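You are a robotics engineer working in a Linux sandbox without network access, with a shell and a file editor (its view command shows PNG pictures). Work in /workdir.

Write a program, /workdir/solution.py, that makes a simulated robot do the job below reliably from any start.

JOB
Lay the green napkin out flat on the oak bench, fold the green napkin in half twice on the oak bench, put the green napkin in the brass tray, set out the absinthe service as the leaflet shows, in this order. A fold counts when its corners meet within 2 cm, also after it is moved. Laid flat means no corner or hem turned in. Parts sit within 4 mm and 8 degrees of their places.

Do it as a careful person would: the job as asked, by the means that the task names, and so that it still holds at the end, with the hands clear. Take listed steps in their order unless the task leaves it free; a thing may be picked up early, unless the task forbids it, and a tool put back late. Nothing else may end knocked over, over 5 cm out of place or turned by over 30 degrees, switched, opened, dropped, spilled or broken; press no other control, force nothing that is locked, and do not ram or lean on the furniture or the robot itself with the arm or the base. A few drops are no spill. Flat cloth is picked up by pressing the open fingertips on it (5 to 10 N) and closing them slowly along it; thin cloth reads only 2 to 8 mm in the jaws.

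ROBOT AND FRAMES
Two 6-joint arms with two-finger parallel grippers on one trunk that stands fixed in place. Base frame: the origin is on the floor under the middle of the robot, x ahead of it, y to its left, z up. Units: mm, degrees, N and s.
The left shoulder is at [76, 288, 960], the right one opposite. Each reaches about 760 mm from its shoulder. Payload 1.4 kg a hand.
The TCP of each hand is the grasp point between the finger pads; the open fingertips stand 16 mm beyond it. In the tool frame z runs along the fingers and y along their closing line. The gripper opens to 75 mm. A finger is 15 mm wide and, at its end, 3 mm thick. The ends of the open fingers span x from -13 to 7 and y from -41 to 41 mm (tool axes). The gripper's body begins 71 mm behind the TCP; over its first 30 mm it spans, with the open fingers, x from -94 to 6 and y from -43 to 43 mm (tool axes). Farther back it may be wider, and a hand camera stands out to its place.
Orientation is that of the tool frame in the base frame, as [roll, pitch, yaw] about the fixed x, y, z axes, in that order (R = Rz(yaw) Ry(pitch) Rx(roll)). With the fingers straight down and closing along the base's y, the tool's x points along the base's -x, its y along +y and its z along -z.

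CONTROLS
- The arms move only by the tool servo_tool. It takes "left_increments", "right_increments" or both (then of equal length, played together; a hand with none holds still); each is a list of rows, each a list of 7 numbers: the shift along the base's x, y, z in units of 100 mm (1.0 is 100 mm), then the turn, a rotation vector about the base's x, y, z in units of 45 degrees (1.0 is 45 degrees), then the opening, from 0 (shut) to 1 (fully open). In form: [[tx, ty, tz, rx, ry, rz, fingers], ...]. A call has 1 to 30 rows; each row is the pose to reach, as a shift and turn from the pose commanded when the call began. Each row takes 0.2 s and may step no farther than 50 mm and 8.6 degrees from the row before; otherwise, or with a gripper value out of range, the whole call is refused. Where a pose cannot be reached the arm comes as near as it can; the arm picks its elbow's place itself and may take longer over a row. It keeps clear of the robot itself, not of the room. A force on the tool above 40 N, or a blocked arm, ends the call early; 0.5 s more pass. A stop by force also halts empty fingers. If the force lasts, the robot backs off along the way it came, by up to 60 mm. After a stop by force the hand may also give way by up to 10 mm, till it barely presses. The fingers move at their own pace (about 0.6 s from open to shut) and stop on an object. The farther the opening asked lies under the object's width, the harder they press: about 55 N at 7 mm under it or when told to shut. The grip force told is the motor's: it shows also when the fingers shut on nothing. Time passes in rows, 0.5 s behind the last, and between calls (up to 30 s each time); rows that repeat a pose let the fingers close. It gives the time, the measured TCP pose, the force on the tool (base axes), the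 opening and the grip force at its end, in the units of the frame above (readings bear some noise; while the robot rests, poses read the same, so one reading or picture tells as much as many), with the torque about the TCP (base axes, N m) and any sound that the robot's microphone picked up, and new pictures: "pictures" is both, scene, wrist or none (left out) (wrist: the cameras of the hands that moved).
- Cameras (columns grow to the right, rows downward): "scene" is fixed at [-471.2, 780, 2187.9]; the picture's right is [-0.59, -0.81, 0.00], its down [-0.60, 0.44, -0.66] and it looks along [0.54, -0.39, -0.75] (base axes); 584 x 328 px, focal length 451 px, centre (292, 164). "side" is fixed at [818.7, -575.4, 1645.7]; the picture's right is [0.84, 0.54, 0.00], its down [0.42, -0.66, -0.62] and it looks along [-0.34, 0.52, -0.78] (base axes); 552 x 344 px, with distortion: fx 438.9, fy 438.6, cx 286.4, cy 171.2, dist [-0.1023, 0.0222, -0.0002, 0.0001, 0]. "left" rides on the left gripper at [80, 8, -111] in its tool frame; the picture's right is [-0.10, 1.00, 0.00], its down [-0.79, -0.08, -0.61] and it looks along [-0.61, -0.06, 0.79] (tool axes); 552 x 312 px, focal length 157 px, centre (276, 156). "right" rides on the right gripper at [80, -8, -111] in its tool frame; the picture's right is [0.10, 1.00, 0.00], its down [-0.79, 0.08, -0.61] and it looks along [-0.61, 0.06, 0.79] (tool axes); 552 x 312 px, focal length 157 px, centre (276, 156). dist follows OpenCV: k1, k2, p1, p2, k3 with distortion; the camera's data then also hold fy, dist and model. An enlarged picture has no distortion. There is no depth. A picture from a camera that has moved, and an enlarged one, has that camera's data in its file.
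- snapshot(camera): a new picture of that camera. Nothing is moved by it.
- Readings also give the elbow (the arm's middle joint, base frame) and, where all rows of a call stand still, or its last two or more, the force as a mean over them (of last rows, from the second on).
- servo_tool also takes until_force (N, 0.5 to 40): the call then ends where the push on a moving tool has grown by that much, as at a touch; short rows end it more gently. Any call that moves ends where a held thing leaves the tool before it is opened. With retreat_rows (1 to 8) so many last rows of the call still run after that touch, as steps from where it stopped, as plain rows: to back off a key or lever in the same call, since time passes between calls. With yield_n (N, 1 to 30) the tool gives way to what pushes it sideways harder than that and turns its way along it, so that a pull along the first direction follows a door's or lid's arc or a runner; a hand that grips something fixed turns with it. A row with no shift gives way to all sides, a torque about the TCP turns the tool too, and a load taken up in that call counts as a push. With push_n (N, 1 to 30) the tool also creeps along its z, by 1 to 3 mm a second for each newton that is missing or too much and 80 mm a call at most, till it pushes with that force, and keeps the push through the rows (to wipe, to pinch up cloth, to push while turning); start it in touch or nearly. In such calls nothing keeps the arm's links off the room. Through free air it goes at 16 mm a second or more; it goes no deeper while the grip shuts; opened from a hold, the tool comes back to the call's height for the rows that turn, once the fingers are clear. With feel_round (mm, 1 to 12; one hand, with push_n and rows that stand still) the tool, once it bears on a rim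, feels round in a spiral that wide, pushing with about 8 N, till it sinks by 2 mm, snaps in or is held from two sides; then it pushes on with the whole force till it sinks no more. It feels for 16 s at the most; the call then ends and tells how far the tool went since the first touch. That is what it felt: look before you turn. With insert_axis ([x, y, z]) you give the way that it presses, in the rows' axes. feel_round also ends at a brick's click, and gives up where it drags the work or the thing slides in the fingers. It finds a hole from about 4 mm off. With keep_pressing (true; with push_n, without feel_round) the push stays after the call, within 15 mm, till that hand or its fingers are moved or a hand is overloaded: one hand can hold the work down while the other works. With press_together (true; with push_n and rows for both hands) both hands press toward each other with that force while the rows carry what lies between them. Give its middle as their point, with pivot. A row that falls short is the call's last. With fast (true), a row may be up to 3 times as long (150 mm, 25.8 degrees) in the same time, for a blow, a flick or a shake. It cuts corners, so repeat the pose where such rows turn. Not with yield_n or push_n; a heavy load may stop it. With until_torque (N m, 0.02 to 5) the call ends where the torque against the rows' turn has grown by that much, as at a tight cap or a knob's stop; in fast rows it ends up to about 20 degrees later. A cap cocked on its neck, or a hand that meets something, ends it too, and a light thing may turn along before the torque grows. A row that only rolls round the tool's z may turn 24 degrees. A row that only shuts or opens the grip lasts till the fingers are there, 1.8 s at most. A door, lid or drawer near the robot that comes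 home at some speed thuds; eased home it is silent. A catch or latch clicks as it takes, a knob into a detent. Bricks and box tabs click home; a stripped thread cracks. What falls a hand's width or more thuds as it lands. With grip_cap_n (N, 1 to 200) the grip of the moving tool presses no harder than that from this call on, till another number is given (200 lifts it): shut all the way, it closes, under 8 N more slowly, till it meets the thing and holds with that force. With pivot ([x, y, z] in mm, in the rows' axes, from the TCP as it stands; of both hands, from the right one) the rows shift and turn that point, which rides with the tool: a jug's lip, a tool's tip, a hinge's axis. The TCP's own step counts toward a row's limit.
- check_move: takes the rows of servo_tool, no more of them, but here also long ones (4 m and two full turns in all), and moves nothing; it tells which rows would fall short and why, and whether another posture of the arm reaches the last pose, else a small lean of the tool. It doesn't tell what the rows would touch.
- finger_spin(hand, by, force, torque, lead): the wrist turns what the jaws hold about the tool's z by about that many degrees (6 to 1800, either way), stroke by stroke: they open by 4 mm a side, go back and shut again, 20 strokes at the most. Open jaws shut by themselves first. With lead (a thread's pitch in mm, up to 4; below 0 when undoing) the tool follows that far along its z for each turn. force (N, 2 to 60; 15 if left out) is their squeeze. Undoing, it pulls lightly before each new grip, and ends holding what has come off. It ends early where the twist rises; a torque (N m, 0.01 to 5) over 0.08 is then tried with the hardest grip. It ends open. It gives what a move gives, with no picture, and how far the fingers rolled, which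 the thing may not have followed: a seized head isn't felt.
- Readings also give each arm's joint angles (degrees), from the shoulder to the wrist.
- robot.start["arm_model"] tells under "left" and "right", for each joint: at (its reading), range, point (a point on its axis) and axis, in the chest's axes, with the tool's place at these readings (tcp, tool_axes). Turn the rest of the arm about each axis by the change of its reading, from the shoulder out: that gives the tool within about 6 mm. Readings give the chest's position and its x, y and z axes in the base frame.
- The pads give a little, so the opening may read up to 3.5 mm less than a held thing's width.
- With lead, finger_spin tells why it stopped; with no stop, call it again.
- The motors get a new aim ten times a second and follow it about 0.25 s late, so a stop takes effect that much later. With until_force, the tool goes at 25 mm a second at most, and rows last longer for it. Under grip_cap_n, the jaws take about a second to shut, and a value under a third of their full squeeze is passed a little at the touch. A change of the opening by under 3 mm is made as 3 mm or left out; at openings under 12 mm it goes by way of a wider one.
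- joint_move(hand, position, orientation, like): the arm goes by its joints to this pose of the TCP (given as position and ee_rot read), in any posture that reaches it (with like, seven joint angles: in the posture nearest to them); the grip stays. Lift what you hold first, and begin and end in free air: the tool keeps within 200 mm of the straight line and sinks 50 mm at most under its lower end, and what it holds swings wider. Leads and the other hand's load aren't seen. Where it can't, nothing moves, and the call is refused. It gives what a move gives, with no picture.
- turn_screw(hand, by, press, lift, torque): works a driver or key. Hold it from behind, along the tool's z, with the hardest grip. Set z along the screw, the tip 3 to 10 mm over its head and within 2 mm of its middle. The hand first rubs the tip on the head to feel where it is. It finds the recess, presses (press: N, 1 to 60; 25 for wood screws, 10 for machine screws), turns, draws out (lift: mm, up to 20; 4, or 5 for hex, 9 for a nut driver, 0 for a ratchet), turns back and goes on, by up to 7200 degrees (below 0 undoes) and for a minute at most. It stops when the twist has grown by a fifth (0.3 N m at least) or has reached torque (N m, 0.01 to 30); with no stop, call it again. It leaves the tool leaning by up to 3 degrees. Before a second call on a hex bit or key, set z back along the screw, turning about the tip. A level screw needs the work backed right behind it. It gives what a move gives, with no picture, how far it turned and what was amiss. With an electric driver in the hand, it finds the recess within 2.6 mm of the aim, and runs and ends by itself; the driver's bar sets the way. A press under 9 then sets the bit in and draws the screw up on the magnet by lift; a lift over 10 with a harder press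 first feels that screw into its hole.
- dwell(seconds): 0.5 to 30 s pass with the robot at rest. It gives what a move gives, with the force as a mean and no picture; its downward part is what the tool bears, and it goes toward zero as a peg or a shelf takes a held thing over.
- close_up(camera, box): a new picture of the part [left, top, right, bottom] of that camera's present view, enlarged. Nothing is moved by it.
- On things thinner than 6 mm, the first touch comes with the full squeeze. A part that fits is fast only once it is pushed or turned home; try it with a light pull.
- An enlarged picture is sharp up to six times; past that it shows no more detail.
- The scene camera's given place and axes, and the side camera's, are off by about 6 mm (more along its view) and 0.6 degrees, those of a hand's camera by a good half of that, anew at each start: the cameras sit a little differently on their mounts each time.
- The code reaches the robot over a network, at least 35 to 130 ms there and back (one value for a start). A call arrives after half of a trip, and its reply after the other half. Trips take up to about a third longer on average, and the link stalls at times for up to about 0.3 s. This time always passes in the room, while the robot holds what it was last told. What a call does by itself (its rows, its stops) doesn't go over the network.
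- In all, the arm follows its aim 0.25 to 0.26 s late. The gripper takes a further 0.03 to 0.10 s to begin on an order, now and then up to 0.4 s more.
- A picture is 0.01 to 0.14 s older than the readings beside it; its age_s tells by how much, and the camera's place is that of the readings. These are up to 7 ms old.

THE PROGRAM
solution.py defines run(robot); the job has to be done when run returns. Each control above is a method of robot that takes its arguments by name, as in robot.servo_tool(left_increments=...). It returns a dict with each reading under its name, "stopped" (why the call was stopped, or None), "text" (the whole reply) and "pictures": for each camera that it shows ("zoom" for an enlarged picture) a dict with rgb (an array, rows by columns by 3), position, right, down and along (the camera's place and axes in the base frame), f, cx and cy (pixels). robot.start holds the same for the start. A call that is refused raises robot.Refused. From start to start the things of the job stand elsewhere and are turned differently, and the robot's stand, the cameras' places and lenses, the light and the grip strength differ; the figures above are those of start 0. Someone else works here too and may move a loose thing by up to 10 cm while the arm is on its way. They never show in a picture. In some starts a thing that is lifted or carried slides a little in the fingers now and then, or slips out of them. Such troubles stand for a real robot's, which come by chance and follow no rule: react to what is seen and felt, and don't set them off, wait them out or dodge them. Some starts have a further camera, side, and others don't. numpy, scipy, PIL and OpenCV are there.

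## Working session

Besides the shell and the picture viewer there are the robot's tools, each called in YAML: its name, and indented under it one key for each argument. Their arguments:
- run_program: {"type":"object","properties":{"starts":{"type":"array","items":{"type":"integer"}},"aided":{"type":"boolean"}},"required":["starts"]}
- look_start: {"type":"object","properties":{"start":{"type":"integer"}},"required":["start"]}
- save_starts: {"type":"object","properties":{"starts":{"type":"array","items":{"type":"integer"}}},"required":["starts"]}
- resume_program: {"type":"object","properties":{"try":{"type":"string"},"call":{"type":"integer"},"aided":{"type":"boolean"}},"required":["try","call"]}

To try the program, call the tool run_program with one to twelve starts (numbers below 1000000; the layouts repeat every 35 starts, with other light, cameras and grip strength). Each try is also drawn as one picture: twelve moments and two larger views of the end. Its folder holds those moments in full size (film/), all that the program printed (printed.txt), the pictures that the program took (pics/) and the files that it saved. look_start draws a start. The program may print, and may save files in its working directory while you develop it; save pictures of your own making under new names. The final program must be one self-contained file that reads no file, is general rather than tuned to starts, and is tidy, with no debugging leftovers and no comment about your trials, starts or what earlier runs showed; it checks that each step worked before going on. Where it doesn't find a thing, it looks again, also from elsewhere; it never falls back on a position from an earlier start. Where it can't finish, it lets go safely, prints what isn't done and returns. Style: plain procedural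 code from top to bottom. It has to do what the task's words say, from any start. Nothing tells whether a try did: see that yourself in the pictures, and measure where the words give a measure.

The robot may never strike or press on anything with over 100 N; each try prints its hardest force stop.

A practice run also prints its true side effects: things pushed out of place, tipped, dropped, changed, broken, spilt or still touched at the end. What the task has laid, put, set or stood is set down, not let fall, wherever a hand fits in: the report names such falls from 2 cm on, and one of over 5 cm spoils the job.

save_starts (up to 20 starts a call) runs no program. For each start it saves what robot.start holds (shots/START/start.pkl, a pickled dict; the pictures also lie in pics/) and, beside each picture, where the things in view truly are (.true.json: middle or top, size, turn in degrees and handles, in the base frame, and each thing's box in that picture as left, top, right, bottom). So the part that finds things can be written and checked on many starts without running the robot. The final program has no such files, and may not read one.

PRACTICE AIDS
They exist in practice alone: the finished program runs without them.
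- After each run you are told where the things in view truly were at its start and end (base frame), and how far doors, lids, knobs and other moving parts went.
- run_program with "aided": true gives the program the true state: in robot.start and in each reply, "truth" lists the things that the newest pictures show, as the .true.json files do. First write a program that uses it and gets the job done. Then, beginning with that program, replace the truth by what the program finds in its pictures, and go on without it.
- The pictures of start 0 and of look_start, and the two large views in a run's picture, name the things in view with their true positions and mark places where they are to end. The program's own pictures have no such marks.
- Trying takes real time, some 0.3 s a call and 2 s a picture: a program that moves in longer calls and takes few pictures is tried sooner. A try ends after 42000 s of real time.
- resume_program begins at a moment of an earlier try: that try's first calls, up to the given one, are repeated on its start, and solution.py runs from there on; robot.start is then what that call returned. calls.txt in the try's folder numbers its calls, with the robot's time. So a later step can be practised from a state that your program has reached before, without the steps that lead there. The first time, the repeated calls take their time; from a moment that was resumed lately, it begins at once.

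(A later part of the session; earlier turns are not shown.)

```bash
cd /workdir/dev; wc -l src/*; cat src/30_cloth*
```

```text
    65 src/00_head.py
   309 src/10_arm.py
   169 src/15_plan.py
   266 src/20_cam.py
    73 src/22_scene.py
   124 src/25_see_cloth.py
   589 src/30_cloth.py
   289 src/35_fold.py
   231 src/40_see_parts.py
   153 src/45_find_parts.py
   378 src/50_parts.py
    70 src/60_run.py
  2716 total


# ---------------------------------------------------------------- handling cloth

def stances(plans):
    """Tool axes for each hand, with level fingertips, and their cost.

    A plan is the place on the bench, the headings allowed for the closing line, the best one first,
    and a place that the hand is to get to later with the turn about the upright that it will have made there.
    """
    options = {hand: ([arm["aim"][1]], np.zeros(1), balls(hand, *arm["aim"])[None]) for hand, arm in ARM.items()}
    for hand, (place, lines, later, spin) in plans.items():
        choices = [(touching(place, axes, 0), axes, abs(lean) / 2 + abs(wrap(line - lines[0], 180)))
                   for line in lines for quarter in (90, -90) for lean in range(-36, 37, 6)
                   for axes in [pointing(line + quarter, lean)]]
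        costs = np.array([cost + strain(hand, *pose, alone=True) + max(0, abs(yaw_of(hand, pose) + spin - heading(later - SHOULDER[hand])) - 105)
                          for *pose, cost in choices])
        best = np.argsort(costs)[:40]
        options[hand] = [choices[k][1] for k in best], costs[best], np.array([balls(hand, *choices[k][:2]) for k in best])
    (one, one_cost, a), (other, other_cost, b) = options.values()
    costs = one_cost[:, None] + other_cost + 3 * np.maximum(0, 15 - room_between(a[:, None], b))
    i, j = np.unravel_index(costs.argmin(), costs.shape)
    return dict(zip(options, (one[i], other[j]))), costs[i, j]


def touching(place, axes, opening):
    """The tool's place at which its fingertips, their middle over `place`, meet the bench."""
    tips = np.array([[x, y, 16] for x in (-9, 5) for y in (-opening / 2, opening / 2)]) @ axes.T
    return at_height(place - tips[tips[:, 2] < tips[:, 2].min() + 4].mean(0) * [1, 1, 0], BENCH - tips[:, 2].min())


def set_down(poses, force, margin=6):
    """Lowers the fingertips from over these poses onto the bench, anew where they land aside, and presses them on it."""
    aims, astray = {hand: place for hand, (place, _) in poses.items()}, list(poses)
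    for _ in range(3):
        glide({hand: (aims[hand] + 15 * Z, poses[hand][1]) for hand in astray}, free=False)
        raise_by(astray, -12, 5, free=False)
        misses = {hand: (tool(hand)[0] - poses[hand][0]) * [1, 1, 0] for hand in astray}
        astray = [hand for hand, miss in misses.items() if abs(miss @ poses[hand][1][:, 1]) > margin]
        if not astray:
            break
        for hand in astray:
            aims[hand] = aims[hand] - 0.7 * misses[hand]
    raise_by(poses, -3, push=-force * Z, free=False)


def work_fingers(ways, opening):
    """Slowly opens or shuts the pressed fingers, while each hand goes its way along the bench. The last 13 mm go in one step."""
    goals = {hand: (ARM[hand]["aim"][0] + way, ARM[hand]["aim"][1]) for hand, way in ways.items()}
    for _ in range(3):
        count = 1 + int(max(abs(ARM[hand]["opening"] - opening) for hand in ways) / 5)
        paths = {hand: [joints(hand, *pose) for pose in line(ARM[hand]["aim"], goals[hand], 35, count)] for hand in ways}
        grips = {hand: np.linspace(ARM[hand]["grip"], opening, count + 1)[1:] for hand in ways}
        reply = send({hand: orders_for(hand, path) for hand, path in paths.items()},
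                     {hand: np.where(grip < 13, 13 * (opening > 0), grip) for hand, grip in grips.items()})
        if not reply["stopped"]:
            break
    for hand in ways:
        ARM[hand]["aim"] = goals[hand]


def ease_off(hands, height):
    raise_by(hands, 2, push=0 * Z, free=False)
    raise_by(hands, height - 2, free=False)


def grip_ruck(hands):
    """Lifts the fingertips off the bench and grips the cloth between them, gently at first, then hard, and notes how thick it is."""
    ease_off(hands, 4)
    for cap in (6, 20, 200):
        for hand in hands:
            ARM[hand]["thickness"] = ARM[hand]["opening"]
        set_fingers(list(hands), 0, grip_cap_n=cap)
    for hand in [hand for hand in hands if ARM[hand]["opening"] > 5 and JOB["reply"][hand + "_gripper_force"] < 35]:
        log('   snap', hand, ARM[hand]['opening'])  #dev
        set_fingers(hand, ARM[hand]["opening"] + 5)
        set_fingers(hand, 0)
    raise_by(hands, 8, free=False)


def pinch(grips, width=50, force=3.5):
    """Pinches up the cloth with one hand or both: the inner finger pins it and the outer one sweeps it up.

    A grip is the place between the open fingertips and the tool's axes.
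    """
    poses = {hand: (touching(place, axes, width), axes) for hand, (place, axes) in grips.items()}
    travel({hand: raised(hand, pose, BENCH + 100) for hand, pose in poses.items()}, grip=width)
    for extra in (0, 3):
        set_down(poses, force + extra)
        work_fingers({hand: ARM[hand]["inner"] * axes[:, 1] * (width - 15) / 2 for hand, (_, axes) in poses.items()}, 15)
        jaws(poses, 'ruck')  #dev
        grip_ruck(poses)
        poses = {hand: pose for hand, pose in poses.items() if not holds(hand)}
        if not poses:
            break
        set_fingers(list(poses), width)
    raise_by(grips, 20, free=False)
    return not poses


def fingertips(hand):
    place, axes = tool(hand)
    return place + axes @ [-2, 0, 16]


def span():
    return length(tool("left")[0] - tool("right")[0])


def holds(hand):
    return 0.5 < ARM[hand]["opening"] < 20 and JOB["reply"][hand + "_gripper_force"] > 6


def course(start, stops):
    """The hands' poses on the way through stops, each giving every hand a place and the axes wished for, and the highest cost on it."""
    wished, poses, worst = start, [start], 0
    for stop in stops:
        count = max(1 + int(max(length(stop[hand][0] - wished[hand][0]) / 80, length(turn_of(stop[hand][1] @ wished[hand][1].T)) / 30)) for hand in stop)
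        for wishes in zip(*(line(wished[hand], stop[hand], 0, count) for hand in stop)):
            found, cost = easiest(dict(zip(stop, wishes)), poses[-1])
            poses, worst = poses + [found], max(worst, cost)
        wished = stop
    return poses, worst


def carry(stops, step=30):
    """Takes the hands together through stops, each giving every hand a place and the axes wished for."""
    poses, cost = course({hand: ARM[hand]["aim"] for hand in stops[0]}, stops)
    log('   carry cost', round(cost, 1)) if cost > 10 else None  #dev
    paths = {hand: [] for hand in stops[0]}
    for start, end in zip(poses, poses[1:]):
        count = max(len(line(start[hand], end[hand], step)) for hand in paths)
        for hand in paths:
            paths[hand] += line(start[hand], end[hand], step, count)
    return follow(paths, free=False)


def note_hold(hand, axes, inward):
    """Keeps in mind which finger is on the side of the cloth's body, which lies towards this heading, and how far askew it stands."""
    ARM[hand]["inner"] = np.sign(axes[:, 1] @ along(inward))
    ARM[hand]["askew"] = wrap(heading(axes[:, 1]) - inward, 180)


def facing(hand, way):
    """Upright axes at which the body of the held cloth lies towards this heading, as far as the wrist turns."""
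    return pointing(np.clip(yaw_of(hand) + wrap(way + ARM[hand]["askew"] - 90 * ARM[hand]["inner"] - yaw_of(hand)), -120, 120))


def pair(x, z, apart, way=90):
    """A stop for both hands side by side over the lane, the cloth's body turned so far from straight ahead towards the other hand."""
    return {hand: (np.array([x, JOB["lane"] + side * apart / 2, z]), facing(hand, -side * way)) for hand, side in SIDE.items()}


def stretch(x, z, apart, most=500):
    """Draws the hands apart till the cloth is taut between them. Returns its length there."""
    for apart in np.arange(apart + 25, most + 25, 25):
        carry([pair(x, z, apart, 70)])
        if apart - span() > 10:
            break
    return span()


def inside(corner, least):
    """The first spot on a corner's bisector, at least so far from its tip, at which there is room for a finger."""
    spots, posts = corner["tip"] + np.outer(least + np.arange(0, 90, 5), along(corner["inward"])), np.array(JOB["posts"])
    free = (spots[:, 0] > max(JOB["front"] + 12, 222)) & ((cdist(spots[:, :2], posts[:, :2]) - posts[:, 2]).min(1) > 20)
    return spots[free.argmax()]


def corner_grips(corners, way, width=50):
    """Grips a little inside these corners, so that their tips are not creased, and their cost. `way` is as for `pair`, where the cloth will be laid."""
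    lines = {hand: corner["inward"] + corner["askew"] for hand, corner in corners.items()}
    spots = {hand: inside(corner, width - 25) + width / 2 * along(lines[hand]) for hand, corner in corners.items()}
    axes, cost = stances({hand: (spots[hand], lines[hand] + np.array([0, -10, 10]), np.array([400, JOB["lane"] + 150 * SIDE[hand], 0]),
                                 wrap(-way * SIDE[hand] - corner["inward"])) for hand, corner in corners.items()})
    return {hand: (spots[hand], axes[hand]) for hand in corners}, cost


def take_corners(corners, way=45, width=50):
    """Pinches the cloth at flat corners. Tells whether all are held."""
    grips, cost = corner_grips(corners, way, width)
    log('   take', round(cost), *[desc(h, at_height(p, 751), a) for h, (p, a) in grips.items()])  #dev
    for hand, corner in corners.items():
        note_hold(hand, grips[hand][1], corner["inward"])
    return cost < 150 and pinch(grips, width)


def let_go(places, width=70):
    """Sets the held cloth down at these places and strokes the pinched ridges out flat with the opening fingers."""
    inward = {hand: heading(ARM[hand]["inner"] * ARM[hand]["aim"][1][:, 1]) for hand in places}
    poses = {}
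    for hand, place in places.items():
        options = [pointing(inward[hand] - 90 * ARM[hand]["inner"] + spin, lean) for spin in (0, -15, 15, -30, 30) for lean in range(-36, 37, 6)]
        end = at_height(place, BENCH + 16) - width / 2 * along(inward[hand])
        axes = min(options, key=lambda axes: strain(hand, end, axes) + length(turn_of(axes @ ARM[hand]["aim"][1].T)) / 2)
        poses[hand] = touching(place, axes, 0), axes
    glide({hand: (place + 22 * Z, axes) for hand, (place, axes) in poses.items()}, 20, free=False)
    set_down(poses, 2.5)
    work_fingers({hand: -ARM[hand]["inner"] * axes[:, 1] * width / 2 for hand, (_, axes) in poses.items()}, width)
    ease_off(places, 90)


def survey(middle, half):
    """Pictures that show each quarter of this square, or each half of a small one, from two sides."""
    views = []
    for hand, side in SIDE.items():
        stand_back(other_hand(hand))
        for ahead in (-1, 1) if half > 170 else (0,):
            views += inspect(hand, square_round(middle + np.array([ahead, side, 0]) * half / 2 * abs(ahead), half * (1 - 0.35 * abs(ahead))), 2, 25, 350)
    return views


# ---------------------------------------------------------------- spreading the napkin

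DIAGONALS = (2, 0), (3, 1)


def find_napkin(middle, half):
    """The outline of the napkin in this square or beyond it. What has not been seen of it from two sides is looked at anew."""
    views = survey(middle, half)
    shape = outline(views)
    if shape is None:
        views = survey(np.array([430, JOB["lane"], BENCH]), 280)
        shape = outline(views)
    for _ in range(3):
        unseen = shape[0][shape[1] == UNSEEN] if shape else []
        if len(unseen) < 12:
            break
        spot = unseen[(cdist(unseen, unseen) < 100).sum(1).argmax()]
        hand = "left" if spot[1] > JOB["lane"] - 60 else "right"
        log('   unseen', len(unseen), spot.round())  #dev
        stand_back(other_hand(hand))
        views += inspect(hand, square_round(spot, 130), 2, 25, 330)
        shape = outline(views)
    if shape is None:
        raise Unfinished("the napkin is not to be seen")
    return shape


def napkin_end(shape, corner):
    """The end of the nearly open napkin at a corner of its bounds. An end too blunt for a tip is a crease, with so much cloth missing beyond it."""
    points = shape[0]
    nearest, inward = length(points - corner).argmin(), heading(points.mean(0) - corner)
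    deep, aside = along(np.array([inward, inward + 90])) @ points[length(points - points[nearest]) < 110].T
    hems = [fit_line(points[(nearest + way * np.arange(70, 170)) % len(points)]) for way in (1, -1)]
    tip = min(crossing(*hems), corner, key=lambda tip: length(points - tip).min())
    missing = length(points - tip).min()
    if np.ptp(aside[deep < deep.min() + 12]) < 43 or missing < 8.5:
        return dict(corner_at(shape, points[nearest]), missing=0)
    crease = points[length(points - tip) < missing + 3].mean(0)
    inward += np.clip(wrap(heading(crease - tip) - inward), -25, 25) * (missing > 25)
    return dict(tip=crease - 5 * along(inward), inward=inward, fault=BLUNT, sharp=False, askew=0, missing=missing)


def napkin_ends(shape):
    """The four corners of the nearly open napkin: near right, far right, far left, near left."""
    corners = bounding_corners(shape)
    return [napkin_end(shape, corner) for corner in np.roll(corners, -np.argmin(corners @ [1, 1, 0]), 0)]


def dents(shape, tips):
    """For each hem between these corners: a spot just inside the deepest dent of its outline, the heading inward, and the dent's depth."""
    found = []
    for start, end in zip(tips, np.roll(tips, -1, 0)):
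        inward = np.cross(Z, unit(end - start))
        hem = shape[0][length(shape[0] - (start + end) / 2) < NAPKIN / 3]
        depths = np.r_[(hem - start) @ inward, 0]
        found.append(dict(tip=np.r_[hem, [(start + end) / 2]][depths.argmax()] + 15 * inward, inward=heading(inward), fault=depths.max(), missing=0))
    return found


def lies_flat(shape):
    """Tells whether this outline is that of the whole napkin, with no corner or hem turned in."""
    tips = four_corners(shape)
    short, sides = cdist(tips, shape[0]).min(1), length(tips - np.roll(tips, 1, 0))
    log('   flat?', round(area(shape[0]) / NAPKIN ** 2, 3), tips[:, :2].round().tolist(), short.round(), sides.round(), [round(c['fault']) for c in dents(shape, tips)])  #dev
    return (area(shape[0]) > 0.94 * NAPKIN ** 2 and short.max() < 11 and abs(sides - NAPKIN).max() < 14
            and max(dent["fault"] for dent in dents(shape, tips)) < 11 and not any(end["missing"] for end in napkin_ends(shape)))


def put_down():
    """Lays what the hands hold of the napkin down along the lane and lets go of it."""
    hands = [hand for hand in SIDE if holds(hand) and ARM[hand]["aim"][0][2] > 830]
    for hand in SIDE.keys() - hands:
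        set_fingers(hand, 60)
        raise_by([hand], max(1, 880 - ARM[hand]["aim"][0][2]))
        stand_back(hand)
    if hands:
        stops = [pair(x, z, min(span(), 300) if len(hands) == 2 else 100) for x, z in ((330, 1000), (540, 790))]
< truncated lines 304-351 >
..._go({hand: ARM[hand]["aim"][0]})
    return 2


def beside(corner, side):
    """A place near a corner, to be pinched like one, that lies off the napkin's diagonal and so far in that only the top layer comes up."""
    return dict(corner, tip=corner["tip"] + 58 * along(corner["inward"] + 45 * side) + 30 * along(corner["inward"]), askew=0)


def take_trailing(hand, corner):
    """Pinches one layer of the napkin at a corner, which is looked at anew if the hand comes up empty. Returns the number of layers and the corner."""
    layers = take_layer(hand, corner) if corner else 0
    if corner and not layers:
        tip = corner["tip"]
        corner = trailing_corner(hand, tip, 110, corner["inward"] + 180, lambda point: length(point - tip) < 110)
        layers = take_layer(hand, corner) if corner else 0
    return layers, corner


def take_heap(shape, side):
    """Takes the crumpled napkin into the left hand by its end towards the heading `side`, by its upper folds alone if that can be."""
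    middle = shape[0].mean(0)
    end = shape[0][np.argmax((shape[0] - middle) @ along(side))]
    inward = heading(middle - end)
    place = end + 30 * along(inward)
    axes = stances({"left": (place, inward + np.array([0, 20, -20]), place, 0)})[0]["left"]
    note_hold("left", axes, inward)
    travel({"left": (touching(place, axes, 50) + 110 * Z, axes)}, grip=50)
    for farther, height in ((0, 15), (12, 12), (4, 7)):
        move("left", *(touching(place + farther * along(inward), axes, 50) + up * Z for up in (55, height)), step=20, grip=50, free=False)
        set_fingers("left", 0, rows=2)
        log('   bite', ARM['left']['opening'], holds('left'))  #dev
        raise_by(["left"], 40)
        if holds("left"):
            return True
    return pinch({"left": (place + 15 * along(inward), axes)}, 60, 4)


def trail_out(foot, path):
    """Takes the left hand over the napkin's foot and on to the left, by a path of ways and heights. Returns the corner that trails, or None."""
    axes = facing("left", -90)
    stand_back("right")
    carry([{"left": (at_height(foot + way * Y, z), turn(-25 * X * (z < 950)) @ axes)} for way, z in path], 25)
    spy('dragged', (400, JOB['lane'] + 50, 780), 290); mark('dragged')  #dev
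    if not holds("left"):
        return None
    return trailing_corner("right", foot + 70 * Y, 140, -90, lambda tip: tip[1] < min(fingertips("left")[1] - 190, 150))


def take_first_corner(shape, side, first):
    """Draws the napkin out with the left hand, till it ends in a corner that the right hand can take. Tells whether it did.

    The left hand takes it beside the corner `first` or another flat one, or else by its end towards the heading `side`.
    A tight heap is first drawn out low, so that its undermost corner stays flat.
    """
    heap = area(shape[0]) < 0.21 * NAPKIN ** 2
    corners = [first] if first else [corner for corner in flat_corners(shape)[:3] if corner["fault"] < 5 and not heap]
    places = [place for way in (1, -1) for corner in corners for place in [beside(corner, way)] if corner_grips({"left": place}, 90)[1] < 60]
    stand_back("right")
    if not (any(take_layer("left", place, 90) == 1 for place in places[:2]) or take_heap(shape, side)):
        return False
    low = shape[0][shape[0][:, 1].argmin()] - 30 * X, ((150, 1000), (340, 890))
    high = np.array([380, min(JOB["lane"] - 140, 0), 0]), ((190, 1000), (140, 1220), (0, 1220), (15, 1165), (145, 1100), (350, 880))
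    for trail in [low] * heap + [high, high]:
        corner = trail_out(*trail)
        if not holds("left"):
            return False
        if corner and (corner["fault"] < 7 or corner["sharp"]) and take_trailing("right", corner)[0] == 1:
            return True
    return take_trailing("right", corner)[0] == 1


def take_second_corner():
    """Stretches the napkin between the hands and lays it down, so that it ends in a corner next to the right hand's. Tells whether the left hand got that."""
    carry([pair(380, 1080, 280)])
    apart = stretch(380, 1080, 280) - 15
    nap(f'taut {apart:.0f}')  #dev
    if not all(map(holds, SIDE)):
        return False
    near = max(JOB["front"] + 80, 255)
    carry([pair(near + way, z, apart) for way, z in ((0, 1080), (10, 1035), (140, 970), (295, 790))], 25)
    set_fingers("left", 60)
    raise_by(["left"], 90)
    spy('triangle', (420, JOB['lane'], 760), 290); mark('triangle')  #dev
    layers, corner = take_trailing("left", trailing_corner("left", (near + 70, JOB["lane"] - 50), 150, 180,
                                                           lambda tip: tip[0] < near + 200 and 170 < length(tip - fingertips("right")) < 350))
    if layers > 1:
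        take_corners({"left": dict(corner, tip=corner["tip"] + 50 * along(corner["inward"]))})
    return all(map(holds, SIDE))


def flat_pairs(shape):
    """Neighbouring corners for the two hands, each pair with the side to which the cloth lies from them and with its fault."""
    corners, pairs = [corner for corner in flat_corners(shape) if corner["fault"] < 6.5], []
    if area(shape[0]) > 0.78 * NAPKIN ** 2:
        corners += [end for end in napkin_ends(shape) if end["sharp"] or length(bounding_corners(shape) - end["tip"]).min() < 50]
    for left, right in ((left, right) for left in corners for right in corners):
        hem = left["tip"] - right["tip"]
        back = np.sign(along(left["inward"])[0])
        if (280 < length(hem) < NAPKIN + 15 and abs(heading(hem) - 90) < 40 and abs(wrap(left["inward"] - heading(hem) + 180 - 45 * back)) < 30
                and abs(wrap(right["inward"] - heading(hem) + 45 * back)) < 30):
            cost = corner_grips({"left": left, "right": right}, 90 - 45 * back)[1]
            pairs += [({"left": left, "right": right}, back, max(left["fault"], right["fault"]) + cost / 25)] if cost < 150 else []
    return pairs


def dragging(hand, spots):
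    """The easiest tool axes for the shut fingertips on and over these spots of the bench, and their cost."""
    out = heading(spots[0] - SHOULDER[hand])
    options = [(pointing(out + spin, lean, out + aside), lean / 2 + abs(spin) / 20)
               for spin in range(-105, 106, 35) for lean in (0, 12, 22, 32, 40, 46) for aside in (0, -35, 35)[:1 + lean]]
    costs = [cost + max(strain(hand, touching(spot, axes, 0) + up * Z, axes, alone=True) for spot in spots for up in (0, 50)) for axes, cost in options]
    return options[np.argmin(costs)][0], min(costs)


def press_on(spots, ways, backs):
    """Comes down from behind these spots of the napkin and presses the shut fingers on them, ready to go their ways. Tells whether the arms can."""
    found = {hand: dragging(hand, [spots[hand], spots[hand] + backs[hand], spots[hand] + ways[hand]]) for hand in SIDE}
    axes = {hand: axes for hand, (axes, _) in found.items()}
    log('   stroke', *[f"{found[h][1]:.0f} {ways[h][:2].round()} " + desc(h, at_height(spots[h], 751), axes[h]) for h in axes])  #dev
    places = {hand: touching(spots[hand], axes[hand], 0) for hand in SIDE}
    if max(cost for _, cost in found.values()) > 90 or clearance({hand: (places[hand] + backs[hand], axes[hand]) for hand in SIDE}) < 0:
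        return False
    travel({hand: (places[hand] + backs[hand] + 60 * Z, axes[hand]) for hand in SIDE}, grip=0)
    glide({hand: (places[hand] + backs[hand] + 12 * Z, axes[hand]) for hand in SIDE}, free=False)
    glide({hand: (places[hand] + 5 * Z, axes[hand]) for hand in SIDE}, 10, free=False)
    raise_by(SIDE, -5, push=-3 * Z, free=False)
    return True


def likely_tip(corner):
    """Where a corner's tip would lie if the cloth were flat, as a guess between its being turned under and its being pleated."""
    return corner["tip"] - corner["missing"] / 2 * along(corner["inward"])


def stroke(corners, goals):
    """Draws two opposite corners or hems of the napkin to their goals, and no farther apart: a hard pull would raise a ridge.

    Tells whether the arms could get at them.
    """
    ways = {hand: (goals[hand] - likely_tip(corners[hand])) * [1, 1, 0] for hand in SIDE}
    backs = {hand: 25 * along(corner["inward"]) for hand, corner in corners.items()}
    if not any(press_on({hand: inside(corner, depth) for hand, corner in corners.items()}, ways, backs) for depth in (20, 45, 70)):
        return False
    way = unit(goals["left"] - goals["right"])
    wanted = length(tool("left")[0] + ways["left"] - tool("right")[0] - ways["right"])
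    shift(ways, 7, free=False)
    lack = np.inf
    while 2 < wanted - span() < 0.45 * lack:
        lack = min(wanted - span(), 25)
        shift({hand: side * lack / 2 * way for hand, side in SIDE.items()}, 4, free=False)
        log('   pulled', round(lack), round(wanted - span()))  #dev
    ease_off(SIDE, 50)
    return True


def square_for(tips, middle):
    """Where the napkin's four corners are to be: as near to these tips as can be with its middle about there."""
    bearings = np.array([-135, -45, 45, 135])
    spin = np.clip(np.mean(wrap(heading((tips - tips.mean(0)).T) - bearings)), -3, 3)
    return np.clip(tips.mean(0), middle - (0, 8, 0), middle + (18, 12, 0)) + NAPKIN / 2 ** 0.5 * along(bearings + spin)


def smooth_out(shape, middle):
    """Draws the ridges out of the open napkin and the napkin to about this middle, by its diagonals and its hems. Returns its outline.

    A diagonal is drawn only once if one of its corners is turned in; such a corner looks blunt, or the pull on it narrows the napkin.
    """
    done, spoilt = [], set()
    for count, least in enumerate((0.66, 0.72, 0.76, 0.84, 0.92, 0.96, 0.96)):
        ends = napkin_ends(shape)
        tips = np.array([likely_tip(end) for end in ends])
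        goals = square_for(tips, middle)
        lacks = {pair: NAPKIN * 2 ** 0.5 - length(tips[pair[0]] - tips[pair[1]]) for pair in DIAGONALS}
        log('   lacks', np.round(list(lacks.values())), [int(e['sharp']) for e in ends], [int(e['missing']) for e in ends], length(goals - tips).round())  #dev
        if area(shape[0]) < least * NAPKIN ** 2 or lies_flat(shape) and max(lacks.values()) < 4 + count and length(goals - tips).max() < 20:
            break
        spoilt |= {pair for pair in done[-1:] if done.count(pair) > 1 and lacks.get(pair, 0) > 12 and sum(lacks.values()) > 50}
        whole = [pair for pair in DIAGONALS if pair not in spoilt and all(ends[k]["sharp"] for k in pair)]
        wanting = [pair for pair in DIAGONALS if len(whole) == 2 or lacks[pair] > 12 and pair not in (done[-1:] if pair in whole else done)]
        wanting.sort(key=lambda pair: (pair not in whole, 4 * done[-2:].count(pair) ** 2 - lacks[pair] - length(goals - tips)[list(pair)].max() / 4))
        options = [(pair, {hand: ends[k] for hand, k in zip(SIDE, pair)}, dict(zip(SIDE, goals[list(pair)]))) for pair in wanting]
        hems = dict(zip(SIDE, dents(shape, tips)[2::-2]))
        if len(whole) == 2 and len(done) % 3 == 2 and max(hem["fault"] for hem in hems.values()) >= BLUNT:
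            options.insert(0, (None, hems, {hand: hem["tip"] - hem["fault"] * along(hem["inward"]) for hand, hem in hems.items()}))
        for pair, corners, places in options:
            if stroke(corners, places):
                break
        else:
            break
        corners_(spy('stroked', (420, JOB['lane'], 760), 290)); say(JOB['robot'].truth['green napkin']['lies_open'], end=' ')  #dev
        shape, done = find_napkin(middle, 210), done + [pair]
    return shape


def untuck(hand, corner):
    """Pinches the top layer inside the crease of a corner that is turned under and carries it inward, till the fold behind it pushes the corner open.

    Returns the corner as it is then to be stroked, with the fingers on its crease, and how much farther its tip lies.
    """
    inward, tail = along(corner["inward"]), corner["missing"] + 21
    stand_back(other_hand(hand))
    if not take_corners({hand: dict(corner, tip=corner["tip"] - 5 * inward)}, -SIDE[hand] * corner["inward"]):
        return corner, 0
    low = ARM[hand]["aim"][0] - 32 * Z
    path = (0, max(0.85 * tail, 32)), (0.4 * tail, 0.55 * tail), (tail, 0.4 * tail), (2 * tail + 10, 8), (1.8 * tail, 6)
    move(hand, *(low + way * inward + height * Z for way, height in path), step=10, free=False)
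    set_fingers(hand, 20)
    raise_by([hand], 50, free=False)
    spy('opened', at_height(fingertips(hand), 740), 120); say('untuck', hand[0], int(corner['missing']), end=' ')  #dev
    return dict(corner, tip=at_height(fingertips(hand), BENCH) - 39 * inward, missing=0), tail - 39


def open_corners(shape, middle):
    """Smooths the nearly open napkin out and opens those of its corners that are turned under. Returns its outline."""
    opened = []
    while True:
        shape = smooth_out(shape, middle)
        ends = napkin_ends(shape)
        tucked = [k for k, end in enumerate(ends) if 0 < end["missing"] < 90 and opened.count(k) < 2]
        if not tucked or len(opened) > 3 or area(shape[0]) < 0.8 * NAPKIN ** 2:
            return shape
        k = min(tucked, key=opened.count)
        pair, goals = DIAGONALS[k % 2], square_for(np.array([likely_tip(end) for end in ends]), middle)
        JOB['shape'] = shape; mark('tucked')  #dev
        ends[k], beyond = untuck("left" if k > 1 else "right", ends[k])
        goals[k] += beyond * along(ends[k]["inward"])
        stroke({hand: ends[j] for hand, j in zip(SIDE, pair)}, dict(zip(SIDE, goals[list(pair)])))
        corners_(spy('untucked', (420, JOB['lane'], 760), 290))  #dev
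        shape, opened = find_napkin(middle, 210), opened + [k]


def spread_napkin(shape, first=None):
    """Lays the napkin of this outline out flat in the lane, by the corner `first` if one is given. Returns its outline then."""
    middle, used = np.array([max(JOB["front"] + 215, 430), JOB["lane"], BENCH]), []
    for side in (60, 90, 40, 110, 60, 90, 40, 110, None):
        shape = open_corners(shape, middle)
        if lies_flat(shape):
            return shape
        if time.time() - T0 > JOB['limit']: side = None  #dev
        if side is None:
            raise Unfinished("the napkin does not lie flat")
        corners, back, _ = min(flat_pairs(shape), key=lambda option: option[2] + 3 * used.count(option[1]), default=(None, 1, 0))
        if area(shape[0]) < 0.56 * NAPKIN ** 2 and (first or len(used) > 1):
            corners, back = None, 1
        used = used + [back] if corners else [1]
        log('== pass', side, 'pair' if corners else 'heap', back, _)  #dev
        if take_corners(corners, 90 - 45 * back) if corners else take_first_corner(shape, side, first) and take_second_corner():
            lay_out(back)
        else:
            put_down()
        t = spy('free', (420, JOB['lane'], 760), 290); corners_(t); mark('free'); say('pair' if corners else 'heap', back, JOB['robot'].truth['green napkin']['lies_open'], end=' ')  #dev
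        shape, first = find_napkin(middle, 220), None
```

```bash
cd /workdir/dev; cat src/25_see_cloth*; cat m_c1.py; cat src/60_run*
```

```text
# ---------------------------------------------------------------- seeing cloth

NAPKIN = 375.0
BLUNT = 10.0
UNSEEN = 40.0


def shows_cloth(view, points):
    return sample(tones(blur(view["rgb"], 0.7))[..., 1], project(view, points), -1) > JOB["bench"][view["hand"]][1] + 0.33


def signed_distance(mask):
    inside, outside = (cv2.distanceTransform(part.astype(np.uint8), cv2.DIST_L2, 5) for part in (mask, ~mask))
    return np.where(mask, inside - 0.5, 0.5 - outside)


def outline(views, low=(150, -260), high=(800, 700)):
    """The napkin's outline on the bench, a point to a millimetre, counter-clockwise, and how far the views disagree there.

    Where an edge lies flat they agree, but for one from which a fold hides it; where it is not seen twice it counts as UNSEEN.
    """
    grid = level_grid(low, high, 1.0, BENCH + 1)
    green = np.array([ndimage.binary_fill_holes(shows_cloth(view, grid)) for view in views])
    visible = np.array([seen(view, grid) for view in views])
    mask = ndimage.binary_opening((green | ~visible).all(0) & visible.any(0), iterations=2)
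    contours, _ = cv2.findContours(mask.astype(np.uint8), cv2.RETR_EXTERNAL, cv2.CHAIN_APPROX_NONE)
    if not contours or max(map(cv2.contourArea, contours)) < 1500:
        return None
    cells = max(contours, key=cv2.contourArea)[:, 0, ::-1]
    cells = cells[::-1] if cv2.contourArea(cells.astype(np.int32), True) < 0 else cells
    points = ndimage.gaussian_filter1d(grid[tuple(cells.T)], 1.5, axis=0, mode="wrap")
    beyond = np.array([signed_distance(g | ~v)[tuple(cells.T)] for g, v in zip(green, visible)])
    counts = np.array([signed_distance(v)[tuple(cells.T)] for v in visible]) > beyond + 2
    ranked = np.sort(np.where(counts, np.minimum(beyond, 30), 0), 0)
    gaps = np.select([counts.sum(0) > 2, counts.sum(0) > 1], [np.minimum(ranked[-1], 2 * ranked[-2] + 5), ranked[-1]], UNSEEN)
    outward = np.cross(unit(np.roll(points, -5, 0) - np.roll(points, 5, 0)), Z)
    points += outward * ndimage.gaussian_filter1d(np.minimum(ranked.sum(0) / np.maximum(counts.sum(0), 1), 2.5), 4, mode="wrap")[:, None]
    way = np.r_[0, np.cumsum(length(np.diff(points, axis=0)))]
    table = np.stack([np.interp(np.arange(way[-1]), way, column) for column in np.c_[points, gaps].T], 1)
    return table[:, :3], table[:, 3]


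def area(points):
    return cv2.contourArea(points[:, :2].astype(np.float32))


def fit_line(points):
    """The middle of these points, their direction from first to last, and how far they stray from that line."""
    middle = points.mean(0)
    way = np.linalg.svd(points - middle, full_matrices=False)[2][0]
    return middle, way * np.sign(way @ (points[-1] - points[0])), np.cross(way, points - middle)[:, 2].std()


def crossing(one, other):
    (a, u), (b, v) = one[:2], other[:2]
    return a + u * np.cross(b - a, v)[2] / np.cross(u, v)[2]


def farthest(points, way):
    """The tip of an outline towards this heading, with what its rounding has taken off."""
    return points[np.argmax(points @ along(way))] + 2 * along(way)


def flat_corners(shape):
    """The right-angled corners of an outline, the flattest first.

    Each has its tip, the heading of its bisector, a fault that is small for a true corner, whether its tip is whole,
    and by how much a pinch is to be turned from the bisector, away from a hem that soon runs into a fold.
    """
    points, gaps = shape
    count = len(points)
    before, after = unit(points - np.roll(points, 25, 0)), unit(np.roll(points, -25, 0) - points)
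    bend = np.degrees(np.arctan2(np.cross(before, after)[:, 2], (before * after).sum(1)))
    corners = []
    for k in np.nonzero((bend > 45) & (bend == ndimage.maximum_filter1d(bend, 51, mode="wrap")))[0]:
        sides = [(k + way * np.arange(min(300, count // 2))) % count for way in (1, -1)]
        lines = [fit_line(points[side[10:60]]) for side in sides]
        angle = np.degrees(np.arccos(lines[0][1] @ lines[1][1]))
        if not 50 < angle < 130:
            continue
        tip = crossing(*lines)
        runs = [np.argmax(np.r_[(abs(np.cross(line[1], points[side] - line[0])[:, 2]) > 4 + 0.08 * np.arange(len(side)))[20:] | (gaps[side] > 12)[20:], True]) + 20
                for side, line in zip(sides, lines)]
        raised = [np.median(gaps[side[:60]]) for side in sides]
        fault = abs(angle - 90) / 8 + max(raised) / 2.5 + (lines[0][2] + lines[1][2]) / 2 + length(points[k] - tip) / 8 + max(0, 80 - min(runs)) / 20
        inward, sharp = heading(lines[0][1] + lines[1][1]), abs(angle - 90) < 25 and length(points - tip).min() < 11
        corners.append(dict(tip=farthest(points[length(points - tip) < 30], inward + 180) if sharp else tip, inward=inward, fault=fault, sharp=sharp,
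                            askew=np.clip(runs[0] - runs[1], -36, 36) * (min(runs) < 100)))
    return sorted(corners, key=lambda corner: corner["fault"])


def corner_at(shape, point):
    """The flat corner at this point of an outline, or else the blunt end that stands for it."""
    near = shape[0][length(shape[0] - point) < 110]
    inward = heading(near.mean(0) - point)
    blunt = dict(tip=point + 8 * along(inward), inward=inward, fault=BLUNT, sharp=False, askew=0)
    return next((corner for corner in flat_corners(shape) if (corner["sharp"] or corner["fault"] < BLUNT) and length(corner["tip"] - point) < 30), blunt)


def bounding_corners(shape):
    """The corners of the least rectangle round an outline, counter-clockwise."""
    box = cv2.boxPoints(cv2.minAreaRect(shape[0][:, :2].astype(np.float32)))
    return np.array([at_height(point, BENCH + 1) for point in (box if cv2.contourArea(box, True) > 0 else box[::-1])])


def four_corners(shape):
    """The corners of an outline that is nearly a rectangle, counter-clockwise."""
    tips = [corner["tip"] for corner in flat_corners(shape)]
    return np.array([min([tip for tip in tips if length(tip - corner) < 35] or [corner], key=lambda tip: length(tip - corner))
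                     for corner in bounding_corners(shape)])


def edge_distance(view, point, way, asides, near, far):
    """How far from a point the cloth's straight edge lies that way, judged on lines so far to its left; NaN if it is not seen."""
    steps = np.arange(near, far, 0.5)
    points = at_height(point, BENCH + 1) + np.asarray(asides)[:, None, None] * np.cross(Z, way) + steps[:, None] * way
    green, visible = shows_cloth(view, points), seen(view, points)
    edges = ndimage.binary_erosion(visible, np.ones((1, 9)))[:, 1:] & green[:, :-1] & ~ndimage.binary_closing(green, np.ones((1, 7)))[:, 1:]
    found = edges.any(1)
    if found.sum() < 4:
        return np.nan
    return theilslopes(steps[edges.argmax(1)][found], np.asarray(asides)[found], method="joint")[1]
def main(robot):
    wake(robot); JOB['side'] = 'side' in robot.start['pictures']; JOB['fixed'] = robot.log[0][3]; JOB['limit'] = 2300; JOB.update(variant())
    get_bearings(); mark('cal'); clear_bench(); make_room(); mark('parked'); JOB['jaws'] = True
    try:
        shape = spread_napkin(find_napkin(JOB['heap'], 160)); JOB['shape'] = shape; mark('flat'); say('FLAT', end='; '); JOB['jaws'] = False
        shape = fold_twice(shape); is_quarter(shape); JOB['shape'] = shape; mark('folded')
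        if time.time() - T0 < 2000:
            JOB['limit'] = 2700
            shape = spread_napkin(shape, napkin_ends(shape)[1] if area(shape[0]) < 0.56 * NAPKIN ** 2 else None); JOB['shape'] = shape; mark('flat'); say('FLAT', end='; ')
            if time.time() - T0 < 2900: is_quarter(fold_twice(shape))
    except Unfinished as e: say('NOT', e)


# ---------------------------------------------------------------- the job

def get_bearings():
    """Calibrates the arms and notes where the things on the bench are."""
    views = calibrate()
    learn_bench(views)
    for v, w in zip(views, VIEWS): w['play'] = v['play']  #dev
    heap, own = outline(views, high=(800, 500)), [view for view in views if view["hand"] == "right"]
    JOB.update(front=front_edge(views), others=pale_posts(views), things={}, seated=[], blocked=[], tray=find_tray(views)[:2],
               heap=heap[0].mean(0) if heap else at_height(SHOULDER["left"] + 350 * X, BENCH))
    note("board", find_board(own)[0])
    stand_back("left")
    take_stock(own)


def make_room():
    """Chooses the lane in which the napkin is handled and slides the tray out of it."""
    JOB["lane"] = max(JOB["things"]["board"][0][1] + 373, JOB["things"]["plank"][0][1] + 355)
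    stand_back(*SIDE)
    JOB["home"] = JOB["tray"] = see_tray(JOB["tray"][0])
    slide_tray(parking_place(*JOB["home"]))


def stow_napkin():
    make_room()
    mark('parked')  #dev
    put_in_tray(fold_napkin(JOB["heap"]))


def return_tray():
    if "home" in JOB:
        JOB["tray"] = see_tray(JOB["tray"][0])
        slide_tray(JOB["home"][0])


def set_out_service():
    for name in SEATS:
        set_out(name)


def withdraw():
    """Lowers whatever is still held till it is borne, lets go of it and takes the hands out of the way."""
    for hand, arm in ARM.items():
        if arm["opening"] > 0.5 and JOB["reply"][hand + "_gripper_force"] > 6:
            raise_by([hand], min(-1, BENCH + 30 - arm["aim"][0][2]), 10, free=False, until_force=12)
            set_fingers(hand, min(FULL_OPENING, arm["opening"] + 20))
        raise_by([hand], max(1, HIGH - arm["aim"][0][2]), grip_cap_n=200)
    stand_back(*SIDE)


def attempt(step, what):
    """Takes a step of the job and says so if it fails. Tells whether it is done."""
    try:
        step()
        return True
    except (Unfinished, JOB["robot"].Refused) as trouble:
        print(f"Not done: {what} ({trouble}).")
        return False


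def run(robot):
    wake(robot)
    if not attempt(get_bearings, "the whole job"):
        return
    for step, what in ((clear_bench, "clearing the bench"), (stow_napkin, "spreading, folding and putting away the napkin"),
                       (return_tray, "sliding the tray back"), (set_out_service, "setting out the service")):
        attempt(step, what)
        attempt(withdraw, "taking the hands out of the way")
```

```bash
cd /workdir/dev; sed -n 298,356p src/30_cloth*; cat queue.txt | wc -l
```

```text
    Its hem meets the bench at a shallow slope, so that it is swept out and not tucked under; so do the held corners, the other way.
    """
    carry([pair(400, 1000, 240, 70), pair(400, 1130, 240, 70)])
    apart = stretch(400, 1130, 230) - 6
    spy(f'taut {apart:.0f}', (400, JOB['lane'], 900), 330)  #dev
    if not all(map(holds, SIDE)):
        return put_down()
    start = np.clip(JOB["front"] + 455, 640, 655) if back > 0 else max(JOB["front"] + 20, 215)
    carry([pair(start - back * way, z, apart - narrow, 90 - back * spin) for way, z, narrow, spin in
           ((0, 1110, 0, 20), (15, 1075, 0, 20), (115, 1032, 0, 25), (310, 815, 0, 45), (262, 768, 50, 45), (320, 765, 0, 45))], 20)
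    spy('swept', (420, JOB['lane'], 760), 290)  #dev
    let_go({hand: ARM[hand]["aim"][0] for hand in SIDE})


def trailing_corner(hand, middle, half, way, fits):
    """The corner of the napkin that this hand sees round there and whose tip fits, else its end that way; None if there is neither."""
    views, corner = [], None
    for count in (3, 2):
        views += inspect(hand, square_round(middle, half), count)
        shape = outline(views)
        ends = [point for point in shape[0] if fits(point)] if shape else []
        if not ends:
            half += 70
            continue
        log('   corners', [(c['tip'][:2].round().tolist(), round(c['inward']), round(float(c['fault']), 1)) for c in flat_corners(shape)[:4]])  #dev
        corner = next((corner for corner in flat_corners(shape) if corner["fault"] < 7 and fits(corner["tip"])), corner_at(shape, farthest(np.array(ends), way)))
        if corner["fault"] < 6:
            break
        middle, half = corner["tip"] + 30 * along(corner["inward"]), 90
    return corner


def take_layer(hand, corner, way=45):
    """Pinches the napkin at a corner. Returns how many layers the hand got; of more than one it lets go again."""
    if not take_corners({hand: corner}, way):
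        return 0
    if ARM[hand]["opening"] < 2.35 and not 2.45 < ARM[hand]["thickness"] < 5:
        return 1
    say('doubled', hand, end=' ')  #dev
    let_go({hand: ARM[hand]["aim"][0]})
    return 2


def beside(corner, side):
    """A place near a corner, to be pinched like one, that lies off the napkin's diagonal and so far in that only the top layer comes up."""
    return dict(corner, tip=corner["tip"] + 58 * along(corner["inward"] + 45 * side) + 30 * along(corner["inward"]), askew=0)


def take_trailing(hand, corner):
    """Pinches one layer of the napkin at a corner, which is looked at anew if the hand comes up empty. Returns the number of layers and the corner."""
    layers = take_layer(hand, corner) if corner else 0
    if corner and not layers:
        tip = corner["tip"]
        corner = trailing_corner(hand, tip, 110, corner["inward"] + 180, lambda point: length(point - tip) < 110)
        layers = take_layer(hand, corner) if corner else 0
    return layers, corner


def take_heap(shape, side):
13
```

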